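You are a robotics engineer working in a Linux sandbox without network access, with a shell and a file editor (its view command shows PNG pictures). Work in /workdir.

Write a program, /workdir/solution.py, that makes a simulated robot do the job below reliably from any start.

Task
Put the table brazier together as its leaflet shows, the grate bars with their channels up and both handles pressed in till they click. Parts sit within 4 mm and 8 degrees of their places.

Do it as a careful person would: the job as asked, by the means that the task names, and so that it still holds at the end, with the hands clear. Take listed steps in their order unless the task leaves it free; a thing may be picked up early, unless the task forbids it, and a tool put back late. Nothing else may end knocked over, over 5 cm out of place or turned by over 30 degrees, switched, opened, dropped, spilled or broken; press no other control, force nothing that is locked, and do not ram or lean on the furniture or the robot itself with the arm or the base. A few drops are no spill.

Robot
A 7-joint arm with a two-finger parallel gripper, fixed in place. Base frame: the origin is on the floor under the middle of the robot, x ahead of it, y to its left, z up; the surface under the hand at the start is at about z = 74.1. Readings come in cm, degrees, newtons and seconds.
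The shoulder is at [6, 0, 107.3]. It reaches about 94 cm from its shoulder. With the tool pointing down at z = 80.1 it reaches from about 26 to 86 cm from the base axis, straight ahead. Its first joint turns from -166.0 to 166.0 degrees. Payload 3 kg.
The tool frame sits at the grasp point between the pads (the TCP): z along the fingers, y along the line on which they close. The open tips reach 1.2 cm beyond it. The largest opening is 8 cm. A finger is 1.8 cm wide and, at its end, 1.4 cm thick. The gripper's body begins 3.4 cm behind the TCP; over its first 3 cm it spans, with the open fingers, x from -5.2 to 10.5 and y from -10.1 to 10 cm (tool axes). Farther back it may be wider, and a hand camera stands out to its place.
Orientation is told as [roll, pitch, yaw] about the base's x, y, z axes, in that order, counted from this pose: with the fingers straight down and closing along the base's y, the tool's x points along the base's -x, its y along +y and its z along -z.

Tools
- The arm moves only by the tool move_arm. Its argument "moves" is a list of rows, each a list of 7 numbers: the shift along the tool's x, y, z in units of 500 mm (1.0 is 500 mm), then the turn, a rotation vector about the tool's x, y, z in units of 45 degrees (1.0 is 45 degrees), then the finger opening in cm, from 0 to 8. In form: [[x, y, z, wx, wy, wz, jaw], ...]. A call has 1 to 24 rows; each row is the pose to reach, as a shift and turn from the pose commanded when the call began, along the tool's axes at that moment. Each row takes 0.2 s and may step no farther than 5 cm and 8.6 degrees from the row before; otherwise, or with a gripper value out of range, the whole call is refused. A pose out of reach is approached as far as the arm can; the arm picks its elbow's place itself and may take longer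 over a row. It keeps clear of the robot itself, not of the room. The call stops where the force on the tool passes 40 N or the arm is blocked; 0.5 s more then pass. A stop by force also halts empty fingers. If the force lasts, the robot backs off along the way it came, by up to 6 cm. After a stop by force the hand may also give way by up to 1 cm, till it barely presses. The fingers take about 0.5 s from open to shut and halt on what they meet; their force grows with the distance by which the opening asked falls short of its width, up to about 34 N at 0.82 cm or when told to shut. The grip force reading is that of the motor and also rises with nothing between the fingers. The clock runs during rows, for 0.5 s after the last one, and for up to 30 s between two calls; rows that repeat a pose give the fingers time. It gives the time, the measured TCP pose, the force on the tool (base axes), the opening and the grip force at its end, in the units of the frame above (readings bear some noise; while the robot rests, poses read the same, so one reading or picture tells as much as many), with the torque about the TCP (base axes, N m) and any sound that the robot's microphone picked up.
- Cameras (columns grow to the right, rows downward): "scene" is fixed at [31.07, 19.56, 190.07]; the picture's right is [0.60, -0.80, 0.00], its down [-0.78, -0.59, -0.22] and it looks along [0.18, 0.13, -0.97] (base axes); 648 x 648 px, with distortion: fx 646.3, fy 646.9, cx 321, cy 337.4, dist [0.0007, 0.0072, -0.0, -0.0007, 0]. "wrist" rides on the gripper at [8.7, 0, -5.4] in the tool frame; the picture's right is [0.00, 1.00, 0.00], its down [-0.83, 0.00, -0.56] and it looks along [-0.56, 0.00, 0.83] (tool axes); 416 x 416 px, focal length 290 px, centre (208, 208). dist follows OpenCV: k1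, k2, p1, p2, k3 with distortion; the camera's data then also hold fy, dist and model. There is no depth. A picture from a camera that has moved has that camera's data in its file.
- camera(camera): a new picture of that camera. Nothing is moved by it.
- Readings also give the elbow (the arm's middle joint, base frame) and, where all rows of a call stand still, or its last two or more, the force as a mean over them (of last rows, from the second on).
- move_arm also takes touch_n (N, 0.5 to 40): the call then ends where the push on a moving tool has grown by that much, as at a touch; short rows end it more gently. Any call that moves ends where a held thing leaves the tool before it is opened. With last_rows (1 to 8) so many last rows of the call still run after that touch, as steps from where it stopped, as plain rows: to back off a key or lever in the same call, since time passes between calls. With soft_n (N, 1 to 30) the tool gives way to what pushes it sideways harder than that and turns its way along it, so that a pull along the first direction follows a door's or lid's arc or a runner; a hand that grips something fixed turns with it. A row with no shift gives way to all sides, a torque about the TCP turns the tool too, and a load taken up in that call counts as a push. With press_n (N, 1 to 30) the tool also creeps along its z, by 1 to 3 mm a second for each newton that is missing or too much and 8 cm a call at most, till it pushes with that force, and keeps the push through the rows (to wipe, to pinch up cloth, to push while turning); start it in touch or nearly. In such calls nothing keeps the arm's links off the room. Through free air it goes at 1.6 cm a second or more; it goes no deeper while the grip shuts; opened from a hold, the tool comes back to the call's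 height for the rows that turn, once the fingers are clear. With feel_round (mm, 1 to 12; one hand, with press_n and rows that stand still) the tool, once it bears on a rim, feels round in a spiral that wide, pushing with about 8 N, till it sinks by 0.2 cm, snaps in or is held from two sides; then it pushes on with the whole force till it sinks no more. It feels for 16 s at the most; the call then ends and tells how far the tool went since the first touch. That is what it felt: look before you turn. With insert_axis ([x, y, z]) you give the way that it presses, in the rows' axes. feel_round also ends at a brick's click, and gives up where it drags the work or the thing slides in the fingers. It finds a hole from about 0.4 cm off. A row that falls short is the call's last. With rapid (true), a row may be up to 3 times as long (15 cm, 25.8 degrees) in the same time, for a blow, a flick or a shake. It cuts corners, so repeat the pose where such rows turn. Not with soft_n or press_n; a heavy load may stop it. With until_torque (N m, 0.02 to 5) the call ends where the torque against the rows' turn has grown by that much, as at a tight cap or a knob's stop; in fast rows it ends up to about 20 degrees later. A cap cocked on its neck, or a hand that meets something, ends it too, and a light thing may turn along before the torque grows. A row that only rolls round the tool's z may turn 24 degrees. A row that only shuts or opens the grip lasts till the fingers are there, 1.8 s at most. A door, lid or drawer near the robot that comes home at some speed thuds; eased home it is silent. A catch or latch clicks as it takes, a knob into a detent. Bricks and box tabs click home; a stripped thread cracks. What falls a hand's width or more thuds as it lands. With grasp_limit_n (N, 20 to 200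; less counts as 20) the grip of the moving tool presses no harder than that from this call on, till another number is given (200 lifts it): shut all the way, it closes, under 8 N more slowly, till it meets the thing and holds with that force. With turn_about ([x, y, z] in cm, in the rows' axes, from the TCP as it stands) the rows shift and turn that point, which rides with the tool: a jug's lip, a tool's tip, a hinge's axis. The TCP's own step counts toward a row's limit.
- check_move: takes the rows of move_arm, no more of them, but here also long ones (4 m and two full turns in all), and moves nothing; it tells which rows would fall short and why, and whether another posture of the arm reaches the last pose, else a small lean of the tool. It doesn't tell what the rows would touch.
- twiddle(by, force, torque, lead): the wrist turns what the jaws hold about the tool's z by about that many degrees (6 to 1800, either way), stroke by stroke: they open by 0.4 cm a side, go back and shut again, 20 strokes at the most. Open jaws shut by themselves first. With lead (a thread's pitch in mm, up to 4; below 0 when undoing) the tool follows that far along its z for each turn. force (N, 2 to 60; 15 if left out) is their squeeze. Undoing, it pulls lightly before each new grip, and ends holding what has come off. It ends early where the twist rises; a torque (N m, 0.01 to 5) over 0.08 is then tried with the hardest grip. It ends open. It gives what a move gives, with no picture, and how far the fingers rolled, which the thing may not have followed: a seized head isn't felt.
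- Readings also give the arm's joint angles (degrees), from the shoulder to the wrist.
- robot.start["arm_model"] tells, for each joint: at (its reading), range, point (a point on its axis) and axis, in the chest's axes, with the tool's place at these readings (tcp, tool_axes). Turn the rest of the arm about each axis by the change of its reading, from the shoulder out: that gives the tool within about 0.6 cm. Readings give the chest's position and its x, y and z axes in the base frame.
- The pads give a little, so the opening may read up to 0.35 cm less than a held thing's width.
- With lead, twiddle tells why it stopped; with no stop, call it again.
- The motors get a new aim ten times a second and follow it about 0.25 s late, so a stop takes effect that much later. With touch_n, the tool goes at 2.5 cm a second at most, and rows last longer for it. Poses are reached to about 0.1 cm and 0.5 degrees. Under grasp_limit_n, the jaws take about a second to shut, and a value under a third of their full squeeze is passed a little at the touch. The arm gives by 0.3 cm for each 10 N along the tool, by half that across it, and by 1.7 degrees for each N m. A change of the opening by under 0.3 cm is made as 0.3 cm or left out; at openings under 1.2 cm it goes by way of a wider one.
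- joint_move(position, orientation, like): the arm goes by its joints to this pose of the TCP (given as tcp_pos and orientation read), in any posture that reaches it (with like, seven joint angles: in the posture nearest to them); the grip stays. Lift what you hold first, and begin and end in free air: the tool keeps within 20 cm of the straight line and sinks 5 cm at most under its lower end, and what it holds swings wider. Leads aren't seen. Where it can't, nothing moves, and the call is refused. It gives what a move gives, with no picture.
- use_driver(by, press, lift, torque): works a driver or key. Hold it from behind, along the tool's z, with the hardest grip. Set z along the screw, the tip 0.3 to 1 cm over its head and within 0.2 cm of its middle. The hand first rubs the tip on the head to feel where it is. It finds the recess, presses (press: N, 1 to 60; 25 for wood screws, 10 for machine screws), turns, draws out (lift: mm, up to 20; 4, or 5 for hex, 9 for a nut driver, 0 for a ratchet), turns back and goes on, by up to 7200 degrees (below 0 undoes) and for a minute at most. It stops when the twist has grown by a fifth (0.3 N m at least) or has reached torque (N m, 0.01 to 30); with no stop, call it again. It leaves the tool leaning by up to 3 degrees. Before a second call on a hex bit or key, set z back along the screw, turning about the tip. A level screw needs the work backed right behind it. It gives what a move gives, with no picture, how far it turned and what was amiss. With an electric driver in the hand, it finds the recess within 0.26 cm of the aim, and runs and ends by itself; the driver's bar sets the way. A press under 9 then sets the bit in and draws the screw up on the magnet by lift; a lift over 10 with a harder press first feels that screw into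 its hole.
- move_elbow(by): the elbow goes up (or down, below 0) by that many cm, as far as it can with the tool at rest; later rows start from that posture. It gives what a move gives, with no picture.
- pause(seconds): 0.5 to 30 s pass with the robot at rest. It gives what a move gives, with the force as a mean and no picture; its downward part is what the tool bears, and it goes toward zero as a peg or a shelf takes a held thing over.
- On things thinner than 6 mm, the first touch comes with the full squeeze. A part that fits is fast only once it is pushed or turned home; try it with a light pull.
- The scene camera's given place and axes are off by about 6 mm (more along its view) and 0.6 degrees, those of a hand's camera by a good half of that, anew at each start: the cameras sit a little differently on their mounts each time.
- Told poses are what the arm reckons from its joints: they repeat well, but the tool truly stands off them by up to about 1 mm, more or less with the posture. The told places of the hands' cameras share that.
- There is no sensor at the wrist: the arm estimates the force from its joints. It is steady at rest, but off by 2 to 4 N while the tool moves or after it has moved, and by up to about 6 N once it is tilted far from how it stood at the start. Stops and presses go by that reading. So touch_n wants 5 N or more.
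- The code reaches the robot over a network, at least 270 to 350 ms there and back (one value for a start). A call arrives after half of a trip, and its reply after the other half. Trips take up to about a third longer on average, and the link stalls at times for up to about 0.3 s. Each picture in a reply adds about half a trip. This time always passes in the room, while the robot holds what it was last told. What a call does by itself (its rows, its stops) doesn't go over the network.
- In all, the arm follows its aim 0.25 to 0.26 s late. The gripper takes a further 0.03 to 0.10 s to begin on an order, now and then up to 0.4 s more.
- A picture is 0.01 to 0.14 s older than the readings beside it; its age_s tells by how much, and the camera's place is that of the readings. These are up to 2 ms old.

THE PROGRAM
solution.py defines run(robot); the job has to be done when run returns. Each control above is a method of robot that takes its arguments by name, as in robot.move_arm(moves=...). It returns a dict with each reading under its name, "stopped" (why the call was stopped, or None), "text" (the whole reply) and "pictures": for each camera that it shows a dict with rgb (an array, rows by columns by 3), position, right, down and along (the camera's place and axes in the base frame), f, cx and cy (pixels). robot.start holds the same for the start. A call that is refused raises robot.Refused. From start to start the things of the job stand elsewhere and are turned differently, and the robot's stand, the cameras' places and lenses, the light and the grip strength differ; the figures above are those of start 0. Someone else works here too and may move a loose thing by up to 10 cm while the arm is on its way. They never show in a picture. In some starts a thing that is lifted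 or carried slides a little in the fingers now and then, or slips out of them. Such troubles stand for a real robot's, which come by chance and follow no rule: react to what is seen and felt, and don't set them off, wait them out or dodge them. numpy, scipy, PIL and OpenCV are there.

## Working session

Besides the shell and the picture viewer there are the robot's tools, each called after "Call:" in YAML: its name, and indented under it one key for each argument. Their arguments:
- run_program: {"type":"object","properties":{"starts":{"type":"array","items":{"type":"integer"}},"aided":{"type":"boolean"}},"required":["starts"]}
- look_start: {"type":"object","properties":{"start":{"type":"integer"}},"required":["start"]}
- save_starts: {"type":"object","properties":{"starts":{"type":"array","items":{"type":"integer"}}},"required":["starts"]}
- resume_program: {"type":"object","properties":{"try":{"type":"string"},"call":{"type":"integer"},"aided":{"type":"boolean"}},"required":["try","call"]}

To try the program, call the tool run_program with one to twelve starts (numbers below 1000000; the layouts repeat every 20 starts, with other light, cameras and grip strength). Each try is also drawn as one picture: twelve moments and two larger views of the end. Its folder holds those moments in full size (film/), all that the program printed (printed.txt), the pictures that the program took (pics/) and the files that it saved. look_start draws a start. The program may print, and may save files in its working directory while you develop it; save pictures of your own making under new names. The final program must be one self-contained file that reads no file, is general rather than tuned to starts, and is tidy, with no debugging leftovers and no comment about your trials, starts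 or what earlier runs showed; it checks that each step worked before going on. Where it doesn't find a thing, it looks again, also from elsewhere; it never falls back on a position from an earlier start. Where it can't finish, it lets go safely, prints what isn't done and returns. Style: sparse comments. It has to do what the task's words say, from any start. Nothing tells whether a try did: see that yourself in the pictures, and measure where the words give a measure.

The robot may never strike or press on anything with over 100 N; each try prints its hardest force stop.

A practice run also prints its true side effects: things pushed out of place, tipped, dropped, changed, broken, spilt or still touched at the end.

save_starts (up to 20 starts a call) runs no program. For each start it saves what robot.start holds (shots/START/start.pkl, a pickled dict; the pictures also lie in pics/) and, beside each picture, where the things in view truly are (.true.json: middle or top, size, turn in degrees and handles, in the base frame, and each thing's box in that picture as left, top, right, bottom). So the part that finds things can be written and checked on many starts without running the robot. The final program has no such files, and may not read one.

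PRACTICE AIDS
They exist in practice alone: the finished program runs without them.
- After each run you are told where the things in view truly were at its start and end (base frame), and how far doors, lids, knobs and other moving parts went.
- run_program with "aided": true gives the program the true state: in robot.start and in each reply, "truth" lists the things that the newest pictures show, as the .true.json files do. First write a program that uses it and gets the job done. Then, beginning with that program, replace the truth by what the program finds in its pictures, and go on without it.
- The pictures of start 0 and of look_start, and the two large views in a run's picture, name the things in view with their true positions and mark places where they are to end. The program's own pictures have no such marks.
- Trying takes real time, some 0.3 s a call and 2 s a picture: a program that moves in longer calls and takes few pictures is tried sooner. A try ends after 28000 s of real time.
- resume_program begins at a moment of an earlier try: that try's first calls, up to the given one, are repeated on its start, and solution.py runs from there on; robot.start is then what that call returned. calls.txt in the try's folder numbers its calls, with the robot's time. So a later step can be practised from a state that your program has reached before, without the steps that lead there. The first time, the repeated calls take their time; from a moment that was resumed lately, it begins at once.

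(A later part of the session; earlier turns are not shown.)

View /workdir/v/m0.png

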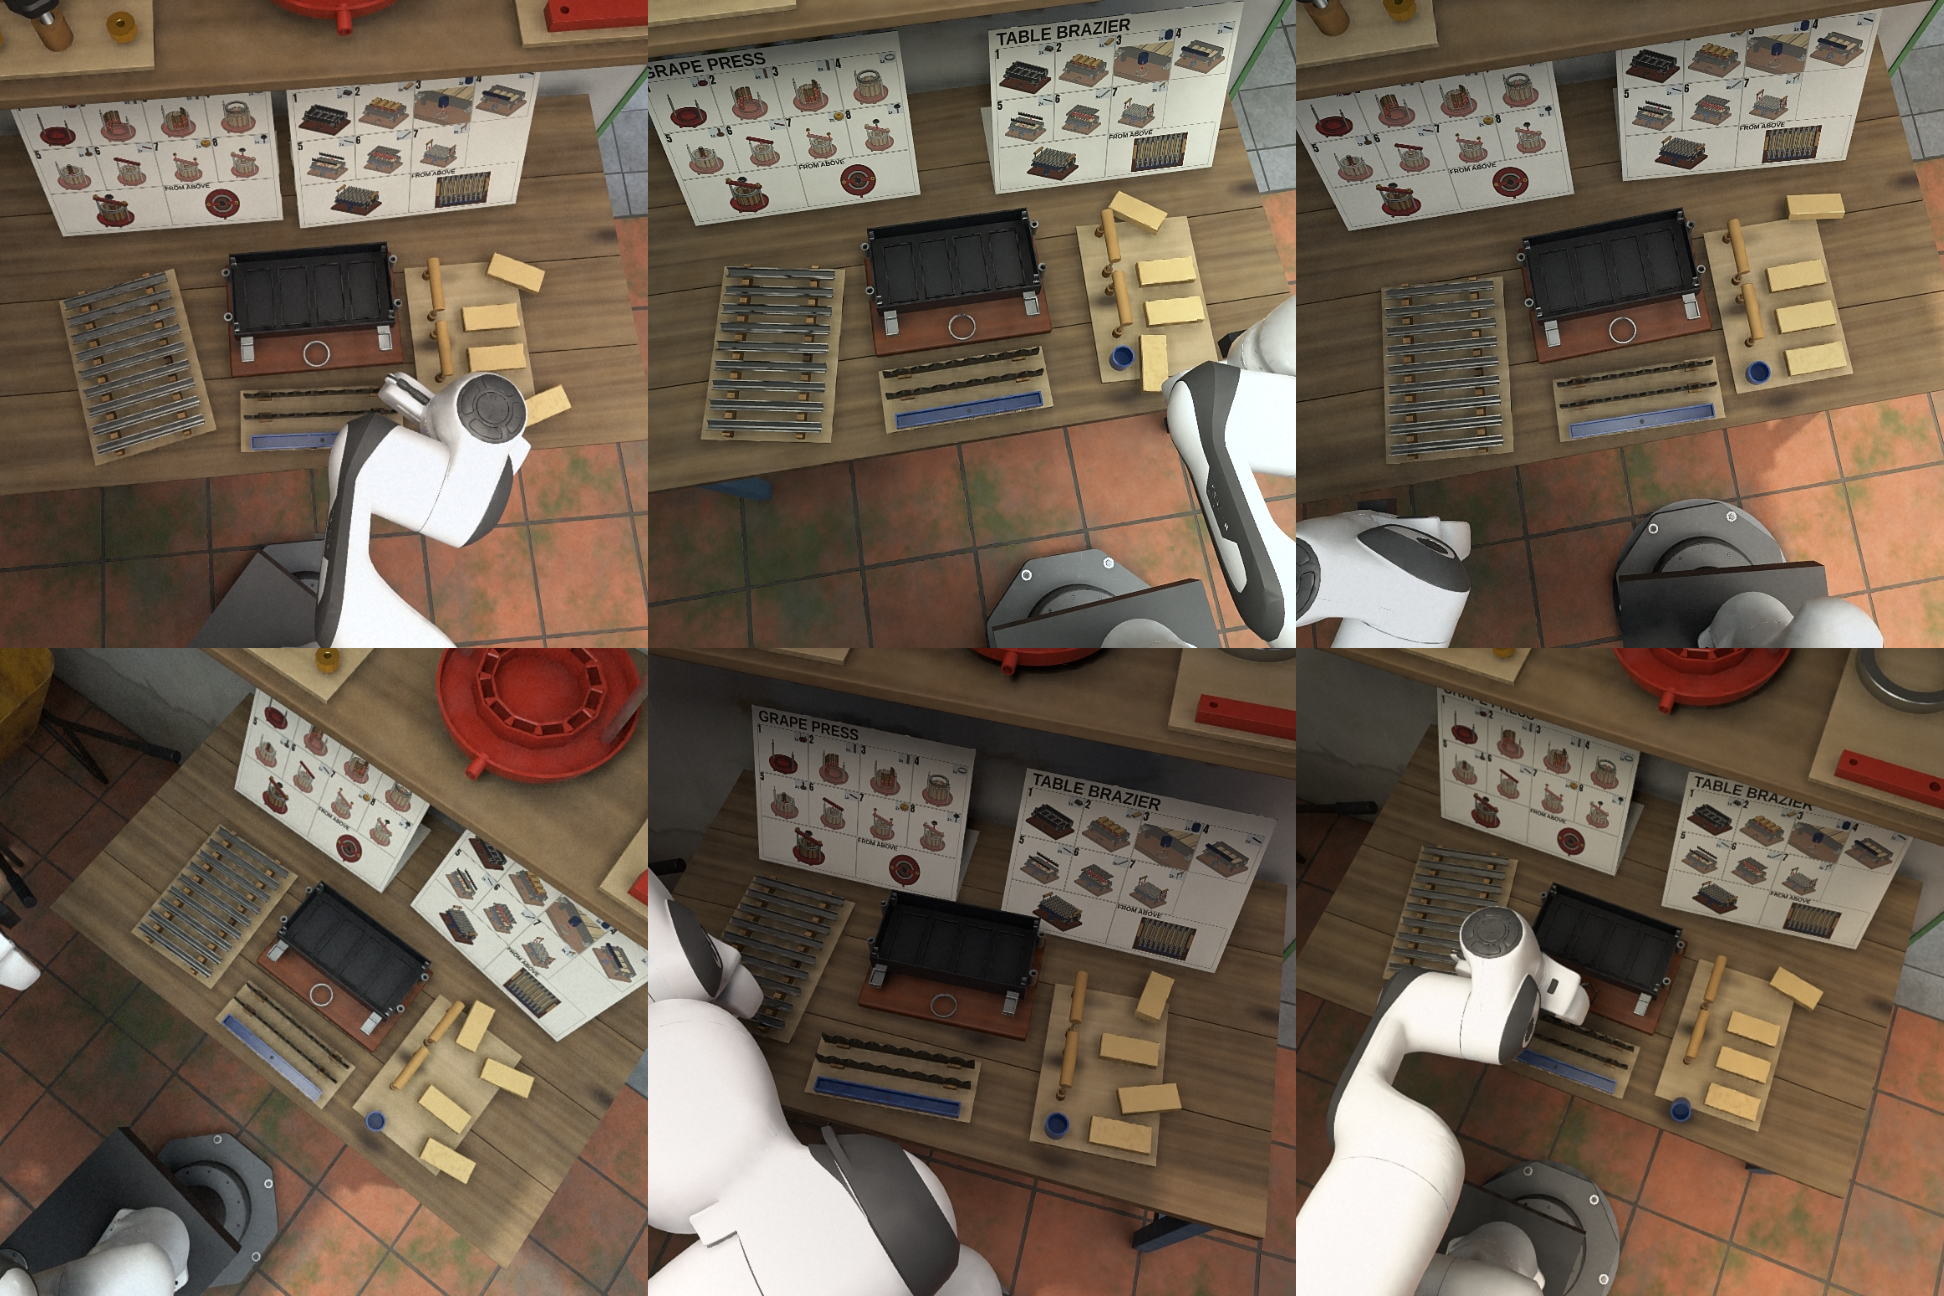

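View /workdir/v/m6.png

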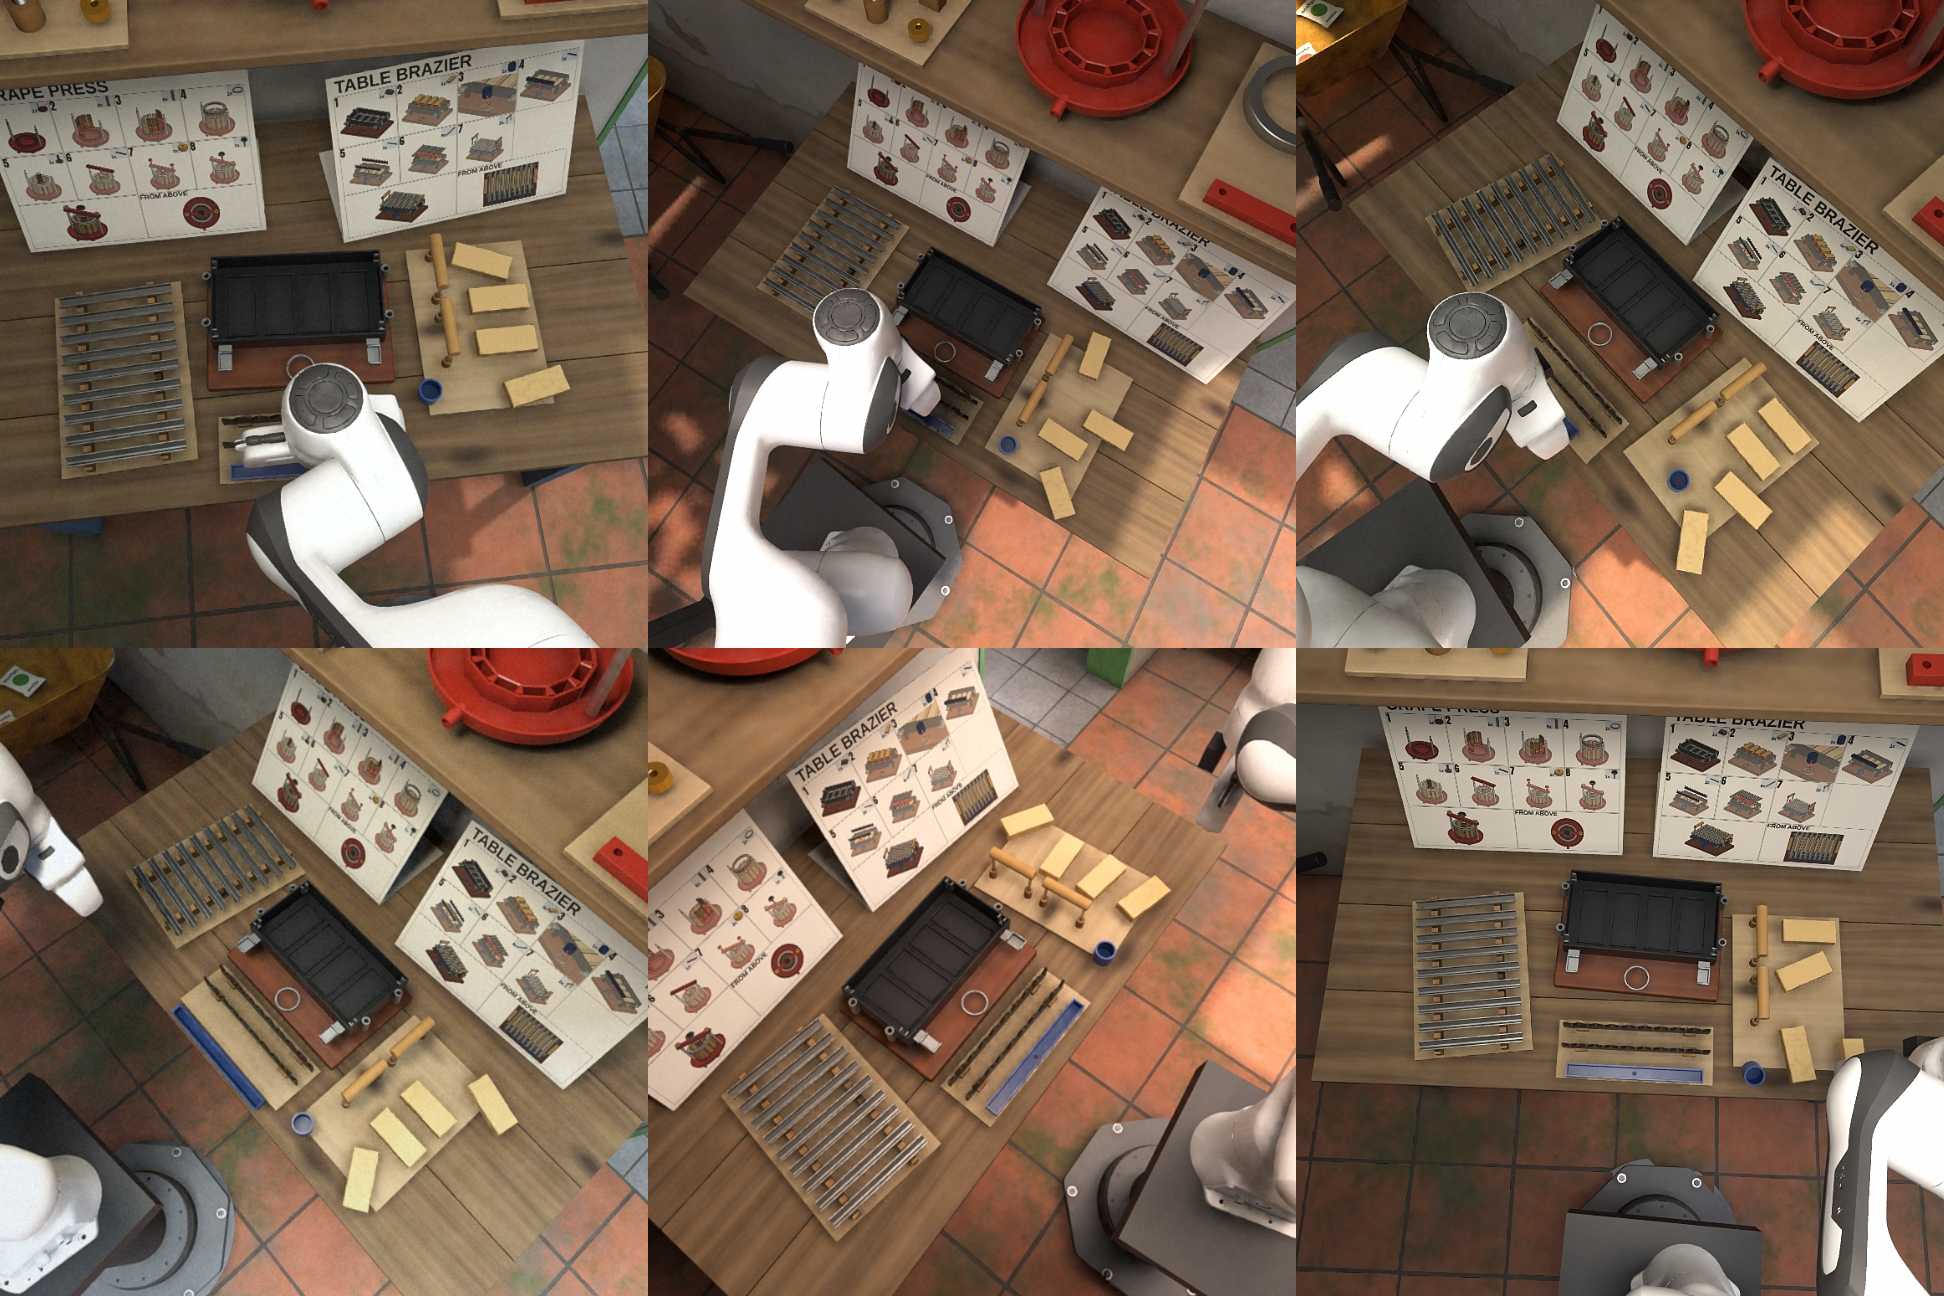

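View /workdir/v/m12.png

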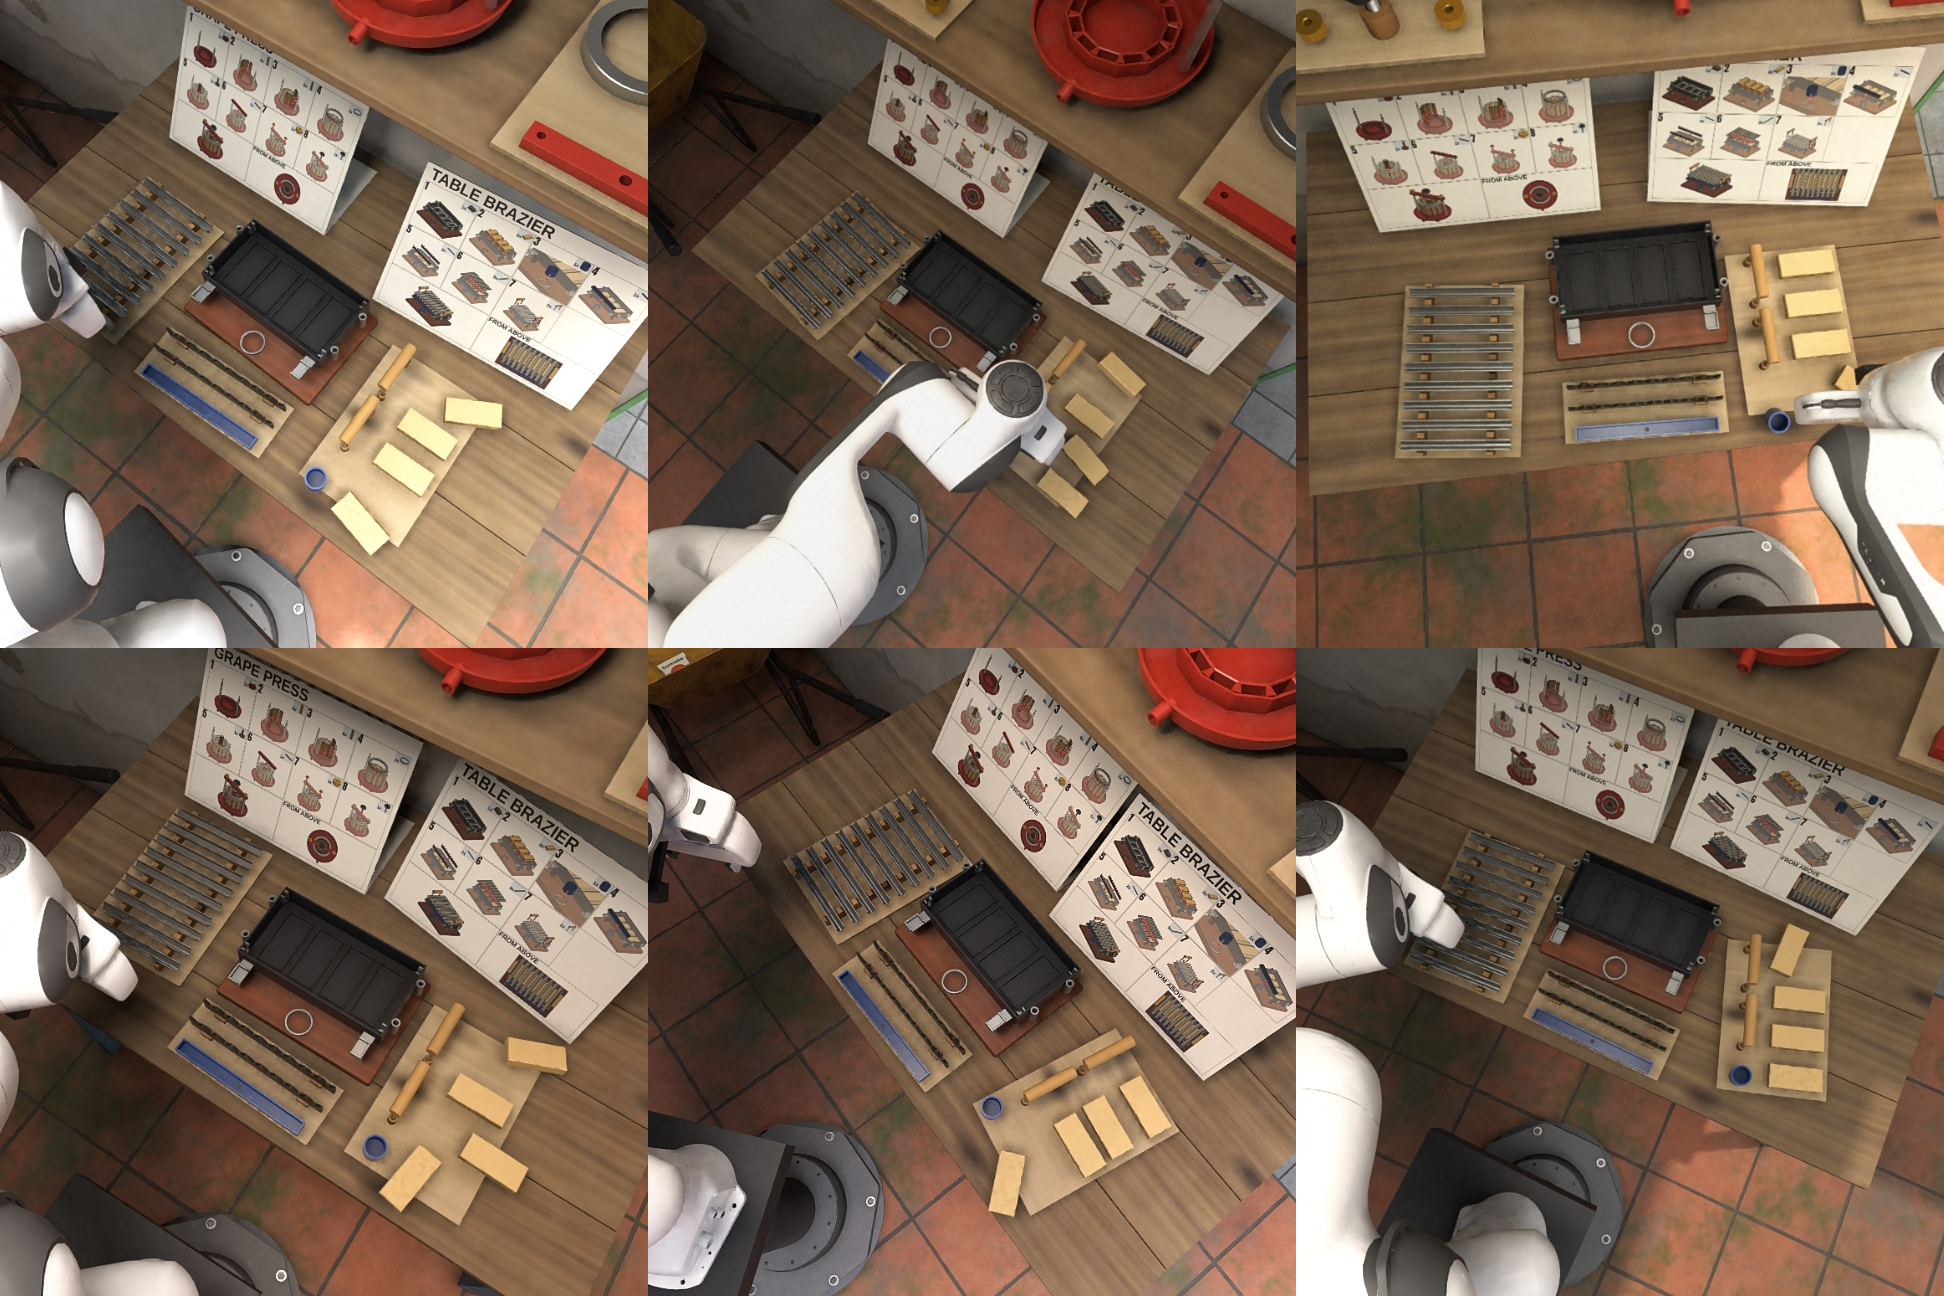

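```bash
cd /workdir; mkdir -p dev; cat > dev/base0.py <<'E'
import numpy as np, cv2, pickle, time
from scipy.spatial.transform import Rotation as Rot
R0=np.diag([-1.,1.,-1.])
def Rof(o): return Rot.from_euler('xyz',o,degrees=True).as_matrix()@R0
def down(yaw,pitch=0,roll=0): return Rof([roll,pitch,yaw])
class Arm:
    def __init__(s,robot):
        s.r=robot; s.take(robot.start); s.jaw=8
    def take(s,o):
        s.o=o; s.p=np.array(o['tcp_pos'],float); s.R=Rof(o['orientation']); return o
    def rows(s,pts,step=4.5,turn=8):
        rows=[];p,R=s.p,s.R
        for q,Q,j in pts:
            q=np.array(q,float); rv=Rot.from_matrix(R.T@Q).as_rotvec()
            n=max(1,int(np.ceil(max(np.linalg.norm(q-p)/step,np.degrees(np.linalg.norm(rv))/turn))))
            for i in range(1,n+1):
                rows.append((p+(q-p)*i/n,R@Rot.from_rotvec(rv*i/n).as_matrix(),j))
            p,R=q,Q
        return rows
    def go(s,p,R=None,jaw=None,step=4.5,**k):
        if jaw is not None: s.jaw=jaw
        rows=s.rows([(p,s.R if R is None else R,s.jaw)],step)
        while rows:
            ch,rows=rows[:24],rows[24:]
            m=[[*(s.R.T@(q-s.p)/50),*(np.degrees(Rot.from_matrix(s.R.T@Q).as_rotvec())/45),j] for q,Q,j in ch]
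            o=s.take(s.r.move_arm(moves=[[float(x) for x in r] for r in m],**k))
            if o['stopped']: print('STOP',o['text']);break
        return o
    def view(s,target,yaw,dist,pitch=0):
        R=down(yaw,pitch)
        c=np.array(target)-dist*(R@np.array([-.56,0,.83]))
        s.go(c-R@np.array([8.7,0,-5.4]),R)
        return s.r.camera(camera='wrist')
E
cat > dev/e1.py <<'E'
def run(robot):
    a=Arm(robot)
    print(robot.start['truth'])
    t=time.time()
    o=a.go([50,20,105],down(0)); print(o['text'],list(o),list(o['pictures']),time.time()-t)
    o=robot.camera(camera='scene'); print(o['text'],list(o),o['truth'])
    pan=[t for t in robot.start['truth'] if t['name']=='brazier pan'][0] if isinstance(robot.start['truth'],list) else [t for t in robot.start['truth']['things'] if t['name']=='brazier pan'][0]
    c=np.array(pan['centre']);y=pan['yaw']+90
    u=np.array([np.cos(np.radians(y-90)),np.sin(np.radians(y-90)),0]);v=np.array([-u[1],u[0],0])
    for tg,yaw,d,pi in [(c,y,36,20),(c,y,30,0),(c+12*u,y,20,10),(c-12*u,y,20,10),(c-12*u,y+80,20,0),(c+12*u,y-80,24,0),
        (c+28*u,y-80,26,0),(c+30*u-8*v,y,32,20),(c-20*v,y,30,0),(c-20*v+10*u,y,18,0),(c-20*v,y+80,20,0),(c-32*u-10*v,y+80,20,0),(c-32*u-10*v,y,25,10)]:
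        o=a.view(tg,yaw,d,pi); print(a.o['text'].replace('\n',' | '),time.time()-t)
        print([ (t['name'],t['centre']) for t in o['truth']])
    a.go([55,0,105],down(0))
    a.go([80,-5,100],down(0,-25));robot.camera(camera='wrist')
    a.go([55,0,105],down(0))
E
cat dev/base0.py dev/e1.py > solution.py
```

```text
(no output)
```

Call:
run_program:
  starts: [2]
  aided: true

```text
start 2: the program ran to its end; ended at 59 s after 32 calls; force stops 0; side effects: none; picture: runs/002_start2/film.png
truly, at the start (base frame, cm): brazier pan middle [66.3, 18.7, 79.0], turned -83.0 degrees; grate bar middle [40.8, 49.0, 76.9], turned 1.0 degrees; grate bar middle [44.2, 49.1, 76.9], turned 1.0 degrees; grate bar middle [47.6, 49.1, 76.9], turned 1.0 degrees; grate bar middle [51.0, 49.2, 76.9], turned 1.0 degrees; grate bar middle [54.4, 49.3, 76.9], turned 1.0 degrees; grate bar middle [57.8, 49.4, 76.9], turned 1.0 degrees; grate bar middle [61.2, 49.4, 76.9], turned 1.0 degrees; grate bar middle [64.6, 49.5, 76.9], turned 1.0 degrees; grate bar middle [68.0, 49.6, 76.9], turned 1.0 degrees; grate comb middle [46.9, 15.9, 76.6], turned -86.0 degrees; grate comb middle [50.6, 16.2, 76.6], turned -86.0 degrees; grease gutter middle [42.5, 15.6, 75.8], turned -86.0 degrees; small firebrick middle [51.0, -15.3, 75.9], turned 6.0 degrees; small firebrick middle [58.5, -14.6, 75.9], turned 6.0 degrees; small firebrick middle [66.1, -13.8, 75.9], turned 6.0 degrees
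truly, at the end (base frame, cm): brazier pan middle [66.3, 18.7, 79.0], turned -83.0 degrees; grate bar middle [40.8, 49.0, 76.9], turned 1.0 degrees; grate bar middle [44.2, 49.1, 76.9], turned 1.0 degrees; grate bar middle [47.6, 49.1, 76.9], turned 1.0 degrees; grate bar middle [51.0, 49.2, 76.9], turned 1.0 degrees; grate bar middle [54.4, 49.3, 76.9], turned 1.0 degrees; grate bar middle [57.8, 49.4, 76.9], turned 1.0 degrees; grate bar middle [61.2, 49.4, 76.9], turned 1.0 degrees; grate bar middle [64.6, 49.5, 76.9], turned 1.0 degrees; grate bar middle [68.0, 49.6, 76.9], turned 1.0 degrees; grate comb middle [46.9, 15.9, 76.6], turned -86.0 degrees; grate comb middle [50.6, 16.2, 76.6], turned -86.0 degrees; grease gutter middle [42.5, 15.6, 75.8], turned -86.0 degrees; small firebrick middle [51.0, -15.3, 75.9], turned 6.0 degrees; small firebrick middle [58.5, -14.6, 75.9], turned 6.0 degrees; small firebrick middle [66.1, -13.8, 75.9], turned 6.0 degrees
grate bar', [54.4, 49.3, 76.9]), ('grate bar', [57.8, 49.4, 76.9]), ('grate bar', [61.2, 49.4, 76.9]), ('grate bar', [64.6, 49.5, 76.9]), ('grate bar', [68.0, 49.6, 76.9]), ('grate comb', [46.9, 15.9, 76.6]), ('grate comb', [50.6, 16.2, 76.6]), ('grease gutter', [42.5, 15.6, 75.8]), ('small firebrick', [51.0, -15.3, 75.9]), ('small firebrick', [58.5, -14.6, 75.9]), ('small firebrick', [66.1, -13.8, 75.9])]
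time: 44.5 | tcp_pos: [52.3, 46.69, 90.24] | orientation: [0.1, -0.3, 87.1] | force: [-1.9, -0.1, -1.5] | torque: [-0.01, -0.02, -0.05] | opening: 8.01 | grip_force: 0.0 | joint angles: [57.3, 30.6, -13.5, 102.1, 9.6, 48.2, -47.8] | elbow: [19.99, 18.3, 130.39] | joints allow a turn about the tool's z of: [190.0, -200.0] | chest position: [-0.01, 0.01, 107.31] | chest axes: [[1.0, 0.0, 0.0], [0.0, 1.0, -0.0001], [0.0, 0.0001, 1.0]] 24.664191961288452
[('brazier pan', [66.3, 18.7, 79.0]), ('grate bar', [40.8, 49.0, 76.9]), ('grate bar', [44.2, 49.1, 76.9]), ('grate bar', [47.6, 49.1, 76.9]), ('grate bar', [51.0, 49.2, 76.9]), ('grate bar', [54.4, 49.3, 76.9]), ('grate bar', [57.8, 49.4, 76.9]), ('grate bar', [61.2, 49.4, 76.9]), ('grate bar', [64.6, 49.5, 76.9]), ('grate bar', [68.0, 49.6, 76.9]), ('grate comb', [50.6, 16.2, 76.6]), ('grease gutter', [42.5, 15.6, 75.8]), ('small firebrick', [51.0, -15.3, 75.9]), ('small firebrick', [58.5, -14.6, 75.9]), ('small firebrick', [66.1, -13.8, 75.9]), ('small firebrick', [79.0, -19.0, 75.6])]
time: 48.2 | tcp_pos: [49.96, 48.92, 95.06] | orientation: [0.0, 10.1, 7.0] | force: [-2.5, 1.1, -0.7] | torque: [-0.01, -0.15, 0.06] | opening: 8.01 | grip_force: 0.1 | joint angles: [66.3, 32.7, -24.3, 91.7, 20.6, 67.7, 28.1] | elbow: [18.5, 20.1, 129.81] | joints allow a turn about the tool's z of: [100.0, -250.0] | chest position: [-0.01, 0.0, 107.31] | chest axes: [[1.0, 0.0, 0.0], [0.0, 1.0, 0.0], [0.0, 0.0, 1.0]] 26.455573797225952
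[('brazier pan', [66.3, 18.7, 79.0]), ('grate bar', [40.8, 49.0, 76.9]), ('grate bar', [44.2, 49.1, 76.9]), ('grate bar', [47.6, 49.1, 76.9]), ('grate bar', [51.0, 49.2, 76.9]), ('grate bar', [54.4, 49.3, 76.9]), ('grate bar', [57.8, 49.4, 76.9]), ('grate bar', [61.2, 49.4, 76.9]), ('grate bar', [64.6, 49.5, 76.9]), ('grate bar', [68.0, 49.6, 76.9]), ('grate comb', [50.6, 16.2, 76.6]), ('grease gutter', [42.5, 15.6, 75.8]), ('small firebrick', [51.0, -15.3, 75.9]), ('small firebrick', [58.5, -14.6, 75.9]), ('small firebrick', [66.1, -13.8, 75.9]), ('small firebrick', [79.0, -19.0, 75.6])]
```

```bash
cd /workdir; ls runs runs/*/ runs/*/pics; cut -c1-700 runs/002*/printed.txt | head -32; cat runs/002*/calls.txt | cut -c1-200| head; grep -o "('[a-z ]*', \[[^]]*\])" runs/002*/printed.txt | sort | uniq -c | grep -v "grate bar"
```

```text
runs:
002_start2

runs/002_start2/:
calls.txt
film
film.png
pics
printed.txt
solution.py

runs/002_start2/pics:
000_scene.json
000_scene.png
000_wrist.json
000_wrist.png
002_scene.json
002_scene.png
004_wrist.json
004_wrist.png
007_wrist.json
007_wrist.png
009_wrist.json
009_wrist.png
012_wrist.json
012_wrist.png
014_wrist.json
014_wrist.png
017_wrist.json
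017_wrist.png
019_wrist.json
019_wrist.png
022_wrist.json
022_wrist.png
024_wrist.json
024_wrist.png
027_wrist.json
027_wrist.png
029_wrist.json
029_wrist.png
032_wrist.json
032_wrist.png
034_wrist.json
034_wrist.png
038_wrist.json
038_wrist.png
[{'name': 'brazier pan', 'centre': [66.3, 18.7, 79.0], 'size': [31.4, 21.5, 9.9], 'yaw': -83.0, 'tilt': 0, 'foot_top_z': [74.0, 83.9]}, {'name': 'grate bar', 'centre': [40.8, 49.0, 76.9], 'size': [1.7, 19.0, 1.5], 'yaw': 1.0, 'tilt': 0, 'foot_top_z': [76.1, 77.6]}, {'name': 'grate bar', 'centre': [44.2, 49.1, 76.9], 'size': [1.7, 19.0, 1.5], 'yaw': 1.0, 'tilt': 0, 'foot_top_z': [76.1, 77.6]}, {'name': 'grate bar', 'centre': [47.6, 49.1, 76.9], 'size': [1.7, 19.0, 1.5], 'yaw': 1.0, 'tilt': 0, 'foot_top_z': [76.1, 77.6]}, {'name': 'grate bar', 'centre': [51.0, 49.2, 76.9], 'size': [1.7, 19.0, 1.5], 'yaw': 1.0, 'tilt': 0, 'foot_top_z': [76.1, 77.6]}, {'name': 'grate bar', 'centre': [54.4, 49.3,
time: 3.0
tcp_pos: [50.01, 20.04, 105.03]
orientation: [0.0, 0.0, 0.0]
force: [-2.5, 1.0, -1.4]
torque: [-0.08, -0.19, 0.02]
opening: 8.01
grip_force: 0.1
joint angles: [43.3, -10.0, -18.2, 132.7, -3.7, 56.9, 27.3]
elbow: [9.4, -0.4, 139.81]
joints allow a turn about the tool's z of: [90.0, -240.0]
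chest position: [-0.01, 0.0, 107.31]
chest axes: [[1.0, 0.0, 0.0], [0.0, 1.0, 0.0], [0.0, 0.0, 1.0]] ['stopped', 'text', 'time', 'tcp_pos', 'orientation', 'force', 'torque', 'opening', 'grip_force', 'joint angles', 'elbow', "joints allow a turn about the tool's z of", 'chest position', 'chest axes', 'truth', 'pictures'] [] 1.2312591075897217
taken ['stopped', 'text', 'taken', 'truth', 'pictures'] [{'name': 'brazier pan', 'centre': [66.3, 18.7, 79.0], 'size': [31.4, 21.5, 9.9], 'yaw': -83.0, 'tilt': 0, 'foot_top_z': [74.0, 83.9]}, {'name': 'grate bar', 'centre': [40.8, 49.0, 76.9], 'size': [1.7, 19.0, 1.5], 'yaw': 1.0, 'tilt': 0, 'foot_top_z': [76.1, 77.6]}, {'name': 'grate bar', 'centre': [44.2, 49.1, 76.9], 'size': [1.7, 19.0, 1.5], 'yaw': 1.0, 'tilt': 0, 'foot_top_z': [76.1, 77.6]}, {'name': 'grate bar', 'centre': [47.6, 49.1, 76.9], 'size': [1.7, 19.0, 1.5], 'yaw': 1.0, 'tilt': 0, 'foot_top_z': [76.1, 77.6]}, {'name': 'grate bar', 'centre': [51.0, 49.2, 76.9], 'size': [1.7, 19.0, 1.5], 'yaw': 1.0, 'tilt': 0, 'foot_top_z': [76
time: 6.0 | tcp_pos: [63.9, 18.41, 105.9] | orientation: [0.1, 19.8, 7.1] | force: [-0.8, 1.3, -0.7] | torque: [-0.22, -0.03, 0.05] | opening: 8.01 | grip_force: 0.0 | joint angles: [36.4, 25.8, -25.0, 84.6, 12.3, 91.8, 2.9] | elbow: [24.61, 9.3, 132.52] | joints allow a turn about the tool's z of: [120.0, -220.0] | chest position: [-0.01, 0.0, 107.31] | chest axes: [[1.0, 0.0, 0.0], [0.0, 1.0, 0.0], [0.0, 0.0, 1.0]] 3.698927879333496
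[('brazier pan', [66.3, 18.7, 79.0]), ('grate bar', [40.8, 49.0, 76.9]), ('grate bar', [44.2, 49.1, 76.9]), ('grate bar', [47.6, 49.1, 76.9]), ('grate bar', [51.0, 49.2, 76.9]), ('grate bar', [54.4, 49.3, 76.9]), ('grate bar', [57.8, 49.4, 76.9]), ('grate bar', [61.2, 49.4, 76.9]), ('grate bar', [64.6, 49.5, 76.9]), ('grate bar', [68.0, 49.6, 76.9]), ('grate comb', [46.9, 15.9, 76.6]), ('grate comb', [50.6, 16.2, 76.6]), ('grease gutter', [42.5, 15.6, 75.8]), ('small firebrick', [51.0, -15.3, 75.9]), ('small firebrick', [58.5, -14.6, 75.9]), ('small firebrick', [66.1, -13.8, 75.9])]
time: 8.8 | tcp_pos: [58.3, 17.64, 98.56] | orientation: [-0.3, 0.4, 6.9] | force: [-2.0, 0.3, -1.2] | torque: [-0.02, -0.12, 0.02] | opening: 8.01 | grip_force: 0.2 | joint angles: [43.7, 7.4, -25.4, 123.3, 3.8, 50.6, 9.1] | elbow: [16.71, 5.3, 137.7] | joints allow a turn about the tool's z of: [110.0, -220.0] | chest position: [-0.02, 0.0, 107.31] | chest axes: [[1.0, 0.0, 0.0], [0.0, 1.0, 0.0], [0.0, 0.0, 1.0]] 5.393552541732788
[('brazier pan', [66.3, 18.7, 79.0]), ('grate bar', [40.8, 49.0, 76.9]), ('grate bar', [44.2, 49.1, 76.9]), ('grate bar', [47.6, 49.1, 76.9]), ('grate bar', [51.0, 49.2, 76.9]), ('grate bar', [54.4, 49.3, 76.9]), ('grate bar', [57.8, 49.4, 76.9]), ('grate bar', [61.2, 49.4, 76.9]), ('grate bar', [64.6, 49.5, 76.9]), ('grate bar', [68.0, 49.6, 76.9]), ('grate comb', [50.6, 16.2, 76.6]), ('grease gutter', [42.5, 15.6, 75.8]), ('small firebrick', [51.0, -15.3, 75.9]), ('small firebrick', [58.5, -14.6, 75.9]), ('small firebrick', [66.1, -13.8, 75.9]), ('small firebrick', [79.0, -19.0, 75.6])]
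time: 11.8 | tcp_pos: [67.23, 6.85, 90.5] | orientation: [0.2, 9.7, 7.3] | force: [-1.1, -0.2, -1.7] | torque: [-0.01, 0.04, -0.03] | opening: 8.01 | grip_force: 0.2 | joint angles: [28.6, 30.4, -25.1, 102.9, 14.2, 59.9, -9.9] | elbow: [27.39, 7.7, 130.8] | joints allow a turn about the tool's z of: [150.0, -210.0] | chest position: [-0.01, 0.0, 107.31] | chest axes: [[1.0, 0.0, 0.0], [0.0, 1.0, 0.0], [0.0, 0.0, 1.0]] 6.953325986862183
[('brazier pan', [66.3, 18.7, 79.0]), ('grate bar', [40.8, 49.0, 76.9]), ('grate bar', [44.2, 49.1, 76.9]), ('grate bar', [47.6, 49.1, 76.9]), ('grate bar', [51.0, 49.2, 76.9]), ('grate bar', [54.4, 49.3, 76.9]), ('grate bar', [57.8, 49.4, 76.9]), ('grate bar', [61.2, 49.4, 76.9]), ('grate bar', [64.6, 49.5, 76.9]), ('grate bar', [68.0, 49.6, 76.9]), ('grate comb', [50.6, 16.2, 76.6]), ('grease gutter', [42.5, 15.6, 75.8]), ('small firebrick', [51.0, -15.3, 75.9]), ('small firebrick', [58.5, -14.6, 75.9]), ('small firebrick', [66.1, -13.8, 75.9]), ('small firebrick', [79.0, -19.0, 75.6])]
time: 15.2 | tcp_pos: [64.49, 30.39, 90.3] | orientation: [0.0, 10.2, 6.9] | force: [-1.3, 0.0, -2.0] | torque: [-0.01, -0.08, 0.04] | opening: 8.01 | grip_force: 0.1 | joint angles: [43.0, 36.9, -20.1, 91.1, 16.9, 64.6, 10.1] | elbow: [26.29, 15.1, 127.9] | joints allow a turn about the tool's z of: [120.0, -250.0] | chest position: [-0.01, 0.0, 107.31] | chest axes: [[1.0, 0.0, 0.0], [0.0, 1.0, 0.0], [0.0, 0.0, 1.0]] 8.909323930740356
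[('brazier pan', [66.3, 18.7, 79.0]), ('grate bar', [40.8, 49.0, 76.9]), ('grate bar', [44.2, 49.1, 76.9]), ('grate bar', [47.6, 49.1, 76.9]), ('grate bar', [51.0, 49.2, 76.9]), ('grate bar', [54.4, 49.3, 76.9]), ('grate bar', [57.8, 49.4, 76.9]), ('grate bar', [61.2, 49.4, 76.9]), ('grate bar', [64.6, 49.5, 76.9]), ('grate bar', [68.0, 49.6, 76.9]), ('grate comb', [50.6, 16.2, 76.6]), ('grease gutter', [42.5, 15.6, 75.8]), ('small firebrick', [51.0, -15.3, 75.9]), ('small firebrick', [58.5, -14.6, 75.9]), ('small firebrick', [66.1, -13.8, 75.9]), ('small firebrick', [79.0, -19.0, 75.6])]
time: 19.5 | tcp_pos: [64.69, 28.27, 90.3] | orientation: [0.0, 0.2, 86.9] | force: [-2.3, 1.5, 0.6] | torque: [-0.19, -0.17, 0.05] | opening: 8.01 | grip_force: 0.0 | joint angles: [32.0, 29.2, -6.9, 103.6, 4.3, 47.5, -63.8] | elbow: [25.71, 11.1, 130.9] | joints allow a turn about the tool's z of: [210.0, -180.0] | chest position: [-0.01, 0.0, 107.31] | chest axes: [[1.0, 0.0, 0.0], [0.0, 1.0, 0.0], [0.0, 0.0, 1.0]] 11.17443561553955
[('brazier pan', [66.3, 18.7, 79.0]), ('grate bar', [40.8, 49.0, 76.9]), ('grate bar', [44.2, 49.1, 76.9]), ('grate bar', [47.6, 49.1, 76.9]), ('grate bar', [51.0, 49.2, 76.9]), ('grate bar', [54.4, 49.3, 76.9]), ('grate bar', [57.8, 49.4, 76.9]), ('grate bar', [61.2, 49.4, 76.9]), ('grate bar', [64.6, 49.5, 76.9]), ('grate bar', [68.0, 49.6, 76.9]), ('grate comb', [50.6, 16.2, 76.6]), ('grease gutter', [42.5, 15.6, 75.8]), ('small firebrick', [51.0, -15.3, 75.9]), ('small firebrick', [58.5, -14.6, 75.9]), ('small firebrick', [66.1, -13.8, 75.9]), ('small firebrick', [79.0, -19.0, 75.6])]
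time: 25.0 | tcp_pos: [66.31, 11.29, 93.43] | orientation: [0.2, 0.3, -73.3] | force: [-1.6, 1.5, -0.8] | torque: [-0.13, -0.11, 0.06] | opening: 8.01 | grip_force: 0.0 | joint angles: [48.0, 26.0, -40.3, 111.6, 22.2, 50.0, 69.3] | elbow: [23.01, 10.88, 132.9] | joints allow a turn about the tool's z of: [70.0, -300.0] | chest position: [-0.02, 0.0, 107.31] | chest axes: [[1.0, 0.0, 0.0001], [0.0, 1.0, 0.0], [-0.0001, 0.0, 1.0]] 14.045593500137329
[('brazier pan', [66.3, 18.7, 79.0]), ('grate bar', [40.8, 49.0, 76.9]), ('grate bar', [44.2, 49.1, 76.9]), ('grate bar', [47.6, 49.1, 76.9]), ('grate bar', [51.0, 49.2, 76.9]), ('grate bar', [54.4, 49.3, 76.9]), ('grate bar', [57.8, 49.4, 76.9]), ('grate bar', [61.2, 49.4, 76.9]), ('grate bar', [64.6, 49.5, 76.9]), ('grate bar', [68.0, 49.6, 76.9]), ('grate comb', [50.6, 16.2, 76.6]), ('grease gutter', [42.5, 15.6, 75.8]), ('small firebrick', [51.0, -15.3, 75.9]), ('small firebrick', [58.5, -14.6, 75.9]), ('small firebrick', [66.1, -13.8, 75.9]), ('small firebrick', [79.0, -19.0, 75.6])]
time: 27.2 | tcp_pos: [68.08, -3.53, 95.26] | orientation: [-0.1, -0.1, -72.7] | force: [-0.9, 1.4, -0.6] | torque: [-0.13, 0.06, 0.04] | opening: 8.01 | grip_force: 0.1 | joint angles: [35.3, 26.2, -42.1, 109.0, 21.6, 53.0, 55.5] | elbow: [25.1, 6.7, 132.9] | joints allow a turn about the tool's z of: [80.0, -280.0] | chest position: [-0.01, 0.0, 107.31] | chest axes: [[1.0, -0.0001, 0.0], [0.0001, 1.0, 0.0], [0.0, 0.0, 1.0]] 15.270526647567749
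[('brazier pan', [66.3, 18.7, 79.0]), ('grate bar', [40.8, 49.0, 76.9]), ('grate bar', [44.2, 49.1, 76.9]), ('grate bar', [47.6, 49.1, 76.9]), ('grate bar', [51.0, 49.2, 76.9]), ('grate bar', [54.4, 49.3, 76.9]), ('grate bar', [57.8, 49.4, 76.9]), ('grate bar', [61.2, 49.4, 76.9]), ('grate bar', [64.6, 49.5, 76.9]), ('grate bar', [68.0, 49.6, 76.9]), ('grate comb', [50.6, 16.2, 76.6]), ('grease gutter', [42.5, 15.6, 75.8]), ('small firebrick', [51.0, -15.3, 75.9]), ('small firebrick', [58.5, -14.6, 75.9]), ('small firebrick', [66.1, -13.8, 75.9]), ('small firebrick', [79.0, -19.0, 75.6])]
time: 30.9 | tcp_pos: [60.57, -12.09, 102.0] | orientation: [0.3, 20.1, 7.3] | force: [-0.5, 1.2, -1.5] | torque: [-0.1, 0.07, 0.1] | opening: 8.01 | grip_force: 0.0 | joint angles: [21.9, 19.4, -36.4, 102.4, 4.2, 80.7, -23.4] | elbow: [23.42, 1.7, 134.89] | joints allow a turn about the tool's z of: [170.0, -190.0] | chest position: [-0.01, 0.0, 107.31] | chest axes: [[1.0, 0.0, 0.0], [0.0, 1.0, 0.0], [0.0, 0.0, 1.0]] 17.363236665725708
[('brazier pan', [66.3, 18.7, 79.0]), ('grate bar', [40.8, 49.0, 76.9]), ('grate bar', [44.2, 49.1, 76.9]), ('grate bar', [47.6, 49.1, 76.9]), ('grate bar', [51.0, 49.2, 76.9]), ('grate bar', [54.4, 49.3, 76.9]), ('grate bar', [57.8, 49.4, 76.9]), ('grate bar', [61.2, 49.4, 76.9]), ('grate bar', [64.6, 49.5, 76.9]), ('grate bar', [68.0, 49.6, 76.9]), ('grate comb', [46.9, 15.9, 76.6]), ('grate comb', [50.6, 16.2, 76.6]), ('grease gutter', [42.5, 15.6, 75.8]), ('small firebrick', [51.0, -15.3, 75.9]), ('small firebrick', [58.5, -14.6, 75.9]), ('small firebrick', [66.1, -13.8, 75.9])]
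time: 34.7 | tcp_pos: [38.58, 15.28, 98.28] | orientation: [-0.2, 0.0, 6.6] | force: [-1.3, 1.5, -1.1] | torque: [-0.12, -0.11, -0.06] | opening: 8.01 | grip_force: 0.0 | joint angles: [38.8, -26.7, -14.5, 159.1, -9.0, 47.3, 25.4] | elbow: [1.8, -6.0, 139.11] | joints allow a turn about the tool's z of: [120.0, -270.0] | chest position: [-0.01, 0.0, 107.31] | chest axes: [[1.0, 0.0, 0.0], [0.0, 1.0, 0.0], [0.0, 0.0, 1.0]] 19.14515519142151
[('brazier pan', [66.3, 18.7, 79.0]), ('grate bar', [40.8, 49.0, 76.9]), ('grate bar', [44.2, 49.1, 76.9]), ('grate bar', [47.6, 49.1, 76.9]), ('grate bar', [51.0, 49.2, 76.9]), ('grate bar', [54.4, 49.3, 76.9]), ('grate bar', [57.8, 49.4, 76.9]), ('grate bar', [61.2, 49.4, 76.9]), ('grate bar', [64.6, 49.5, 76.9]), ('grate bar', [68.0, 49.6, 76.9]), ('grate comb', [46.9, 15.9, 76.6]), ('grate comb', [50.6, 16.2, 76.6]), ('grease gutter', [42.5, 15.6, 75.8]), ('small firebrick', [51.0, -15.3, 75.9]), ('small firebrick', [58.5, -14.6, 75.9]), ('small firebrick', [66.1, -13.8, 75.9])]
1 3.0 s move_arm
2 3.4 s camera
3 6.0 s move_arm
4 6.4 s camera
5 8.8 s move_arm
6 9.2 s camera
7 11.8 s move_arm
8 12.1 s camera
9 15.2 s move_arm
10 15.5 s camera
     13 ('brazier pan', [66.3, 18.7, 79.0])
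      5 ('grate comb', [46.9, 15.9, 76.6])
     13 ('grate comb', [50.6, 16.2, 76.6])
     13 ('grease gutter', [42.5, 15.6, 75.8])
     13 ('small firebrick', [51.0, -15.3, 75.9])
     13 ('small firebrick', [58.5, -14.6, 75.9])
     13 ('small firebrick', [66.1, -13.8, 75.9])
      8 ('small firebrick', [79.0, -19.0, 75.6])
```

```bash
cd /workdir; cat > mont.py <<'E'
import sys,glob
from PIL import Image,ImageDraw
def mont(files,out,cols=3,size=624):
    rows=(len(files)+cols-1)//cols
    W=Image.new('RGB',(size*cols,size*rows))
    for i,f in enumerate(files):
        im=Image.open(f).convert('RGB').resize((size,size),Image.LANCZOS)
        ImageDraw.Draw(im).text((4,4),'/'.join(f.split('/')[-3::2]),fill=(255,255,0))
        W.paste(im,(size*(i%cols),size*(i//cols)))
    W.save(out)
if __name__=='__main__':
    mont(sys.argv[4:],sys.argv[1],int(sys.argv[2]),int(sys.argv[3]))
E
P=runs/002_start2/pics; python3 mont.py v/a.png 3 640 $P/0{04,07,09,12,14,17}_wrist.png;  python3 mont.py v/b.png 4 500 $P/0{19,22,24,27,29,32,34,38}_wrist.png
```

```text
(no output)
```

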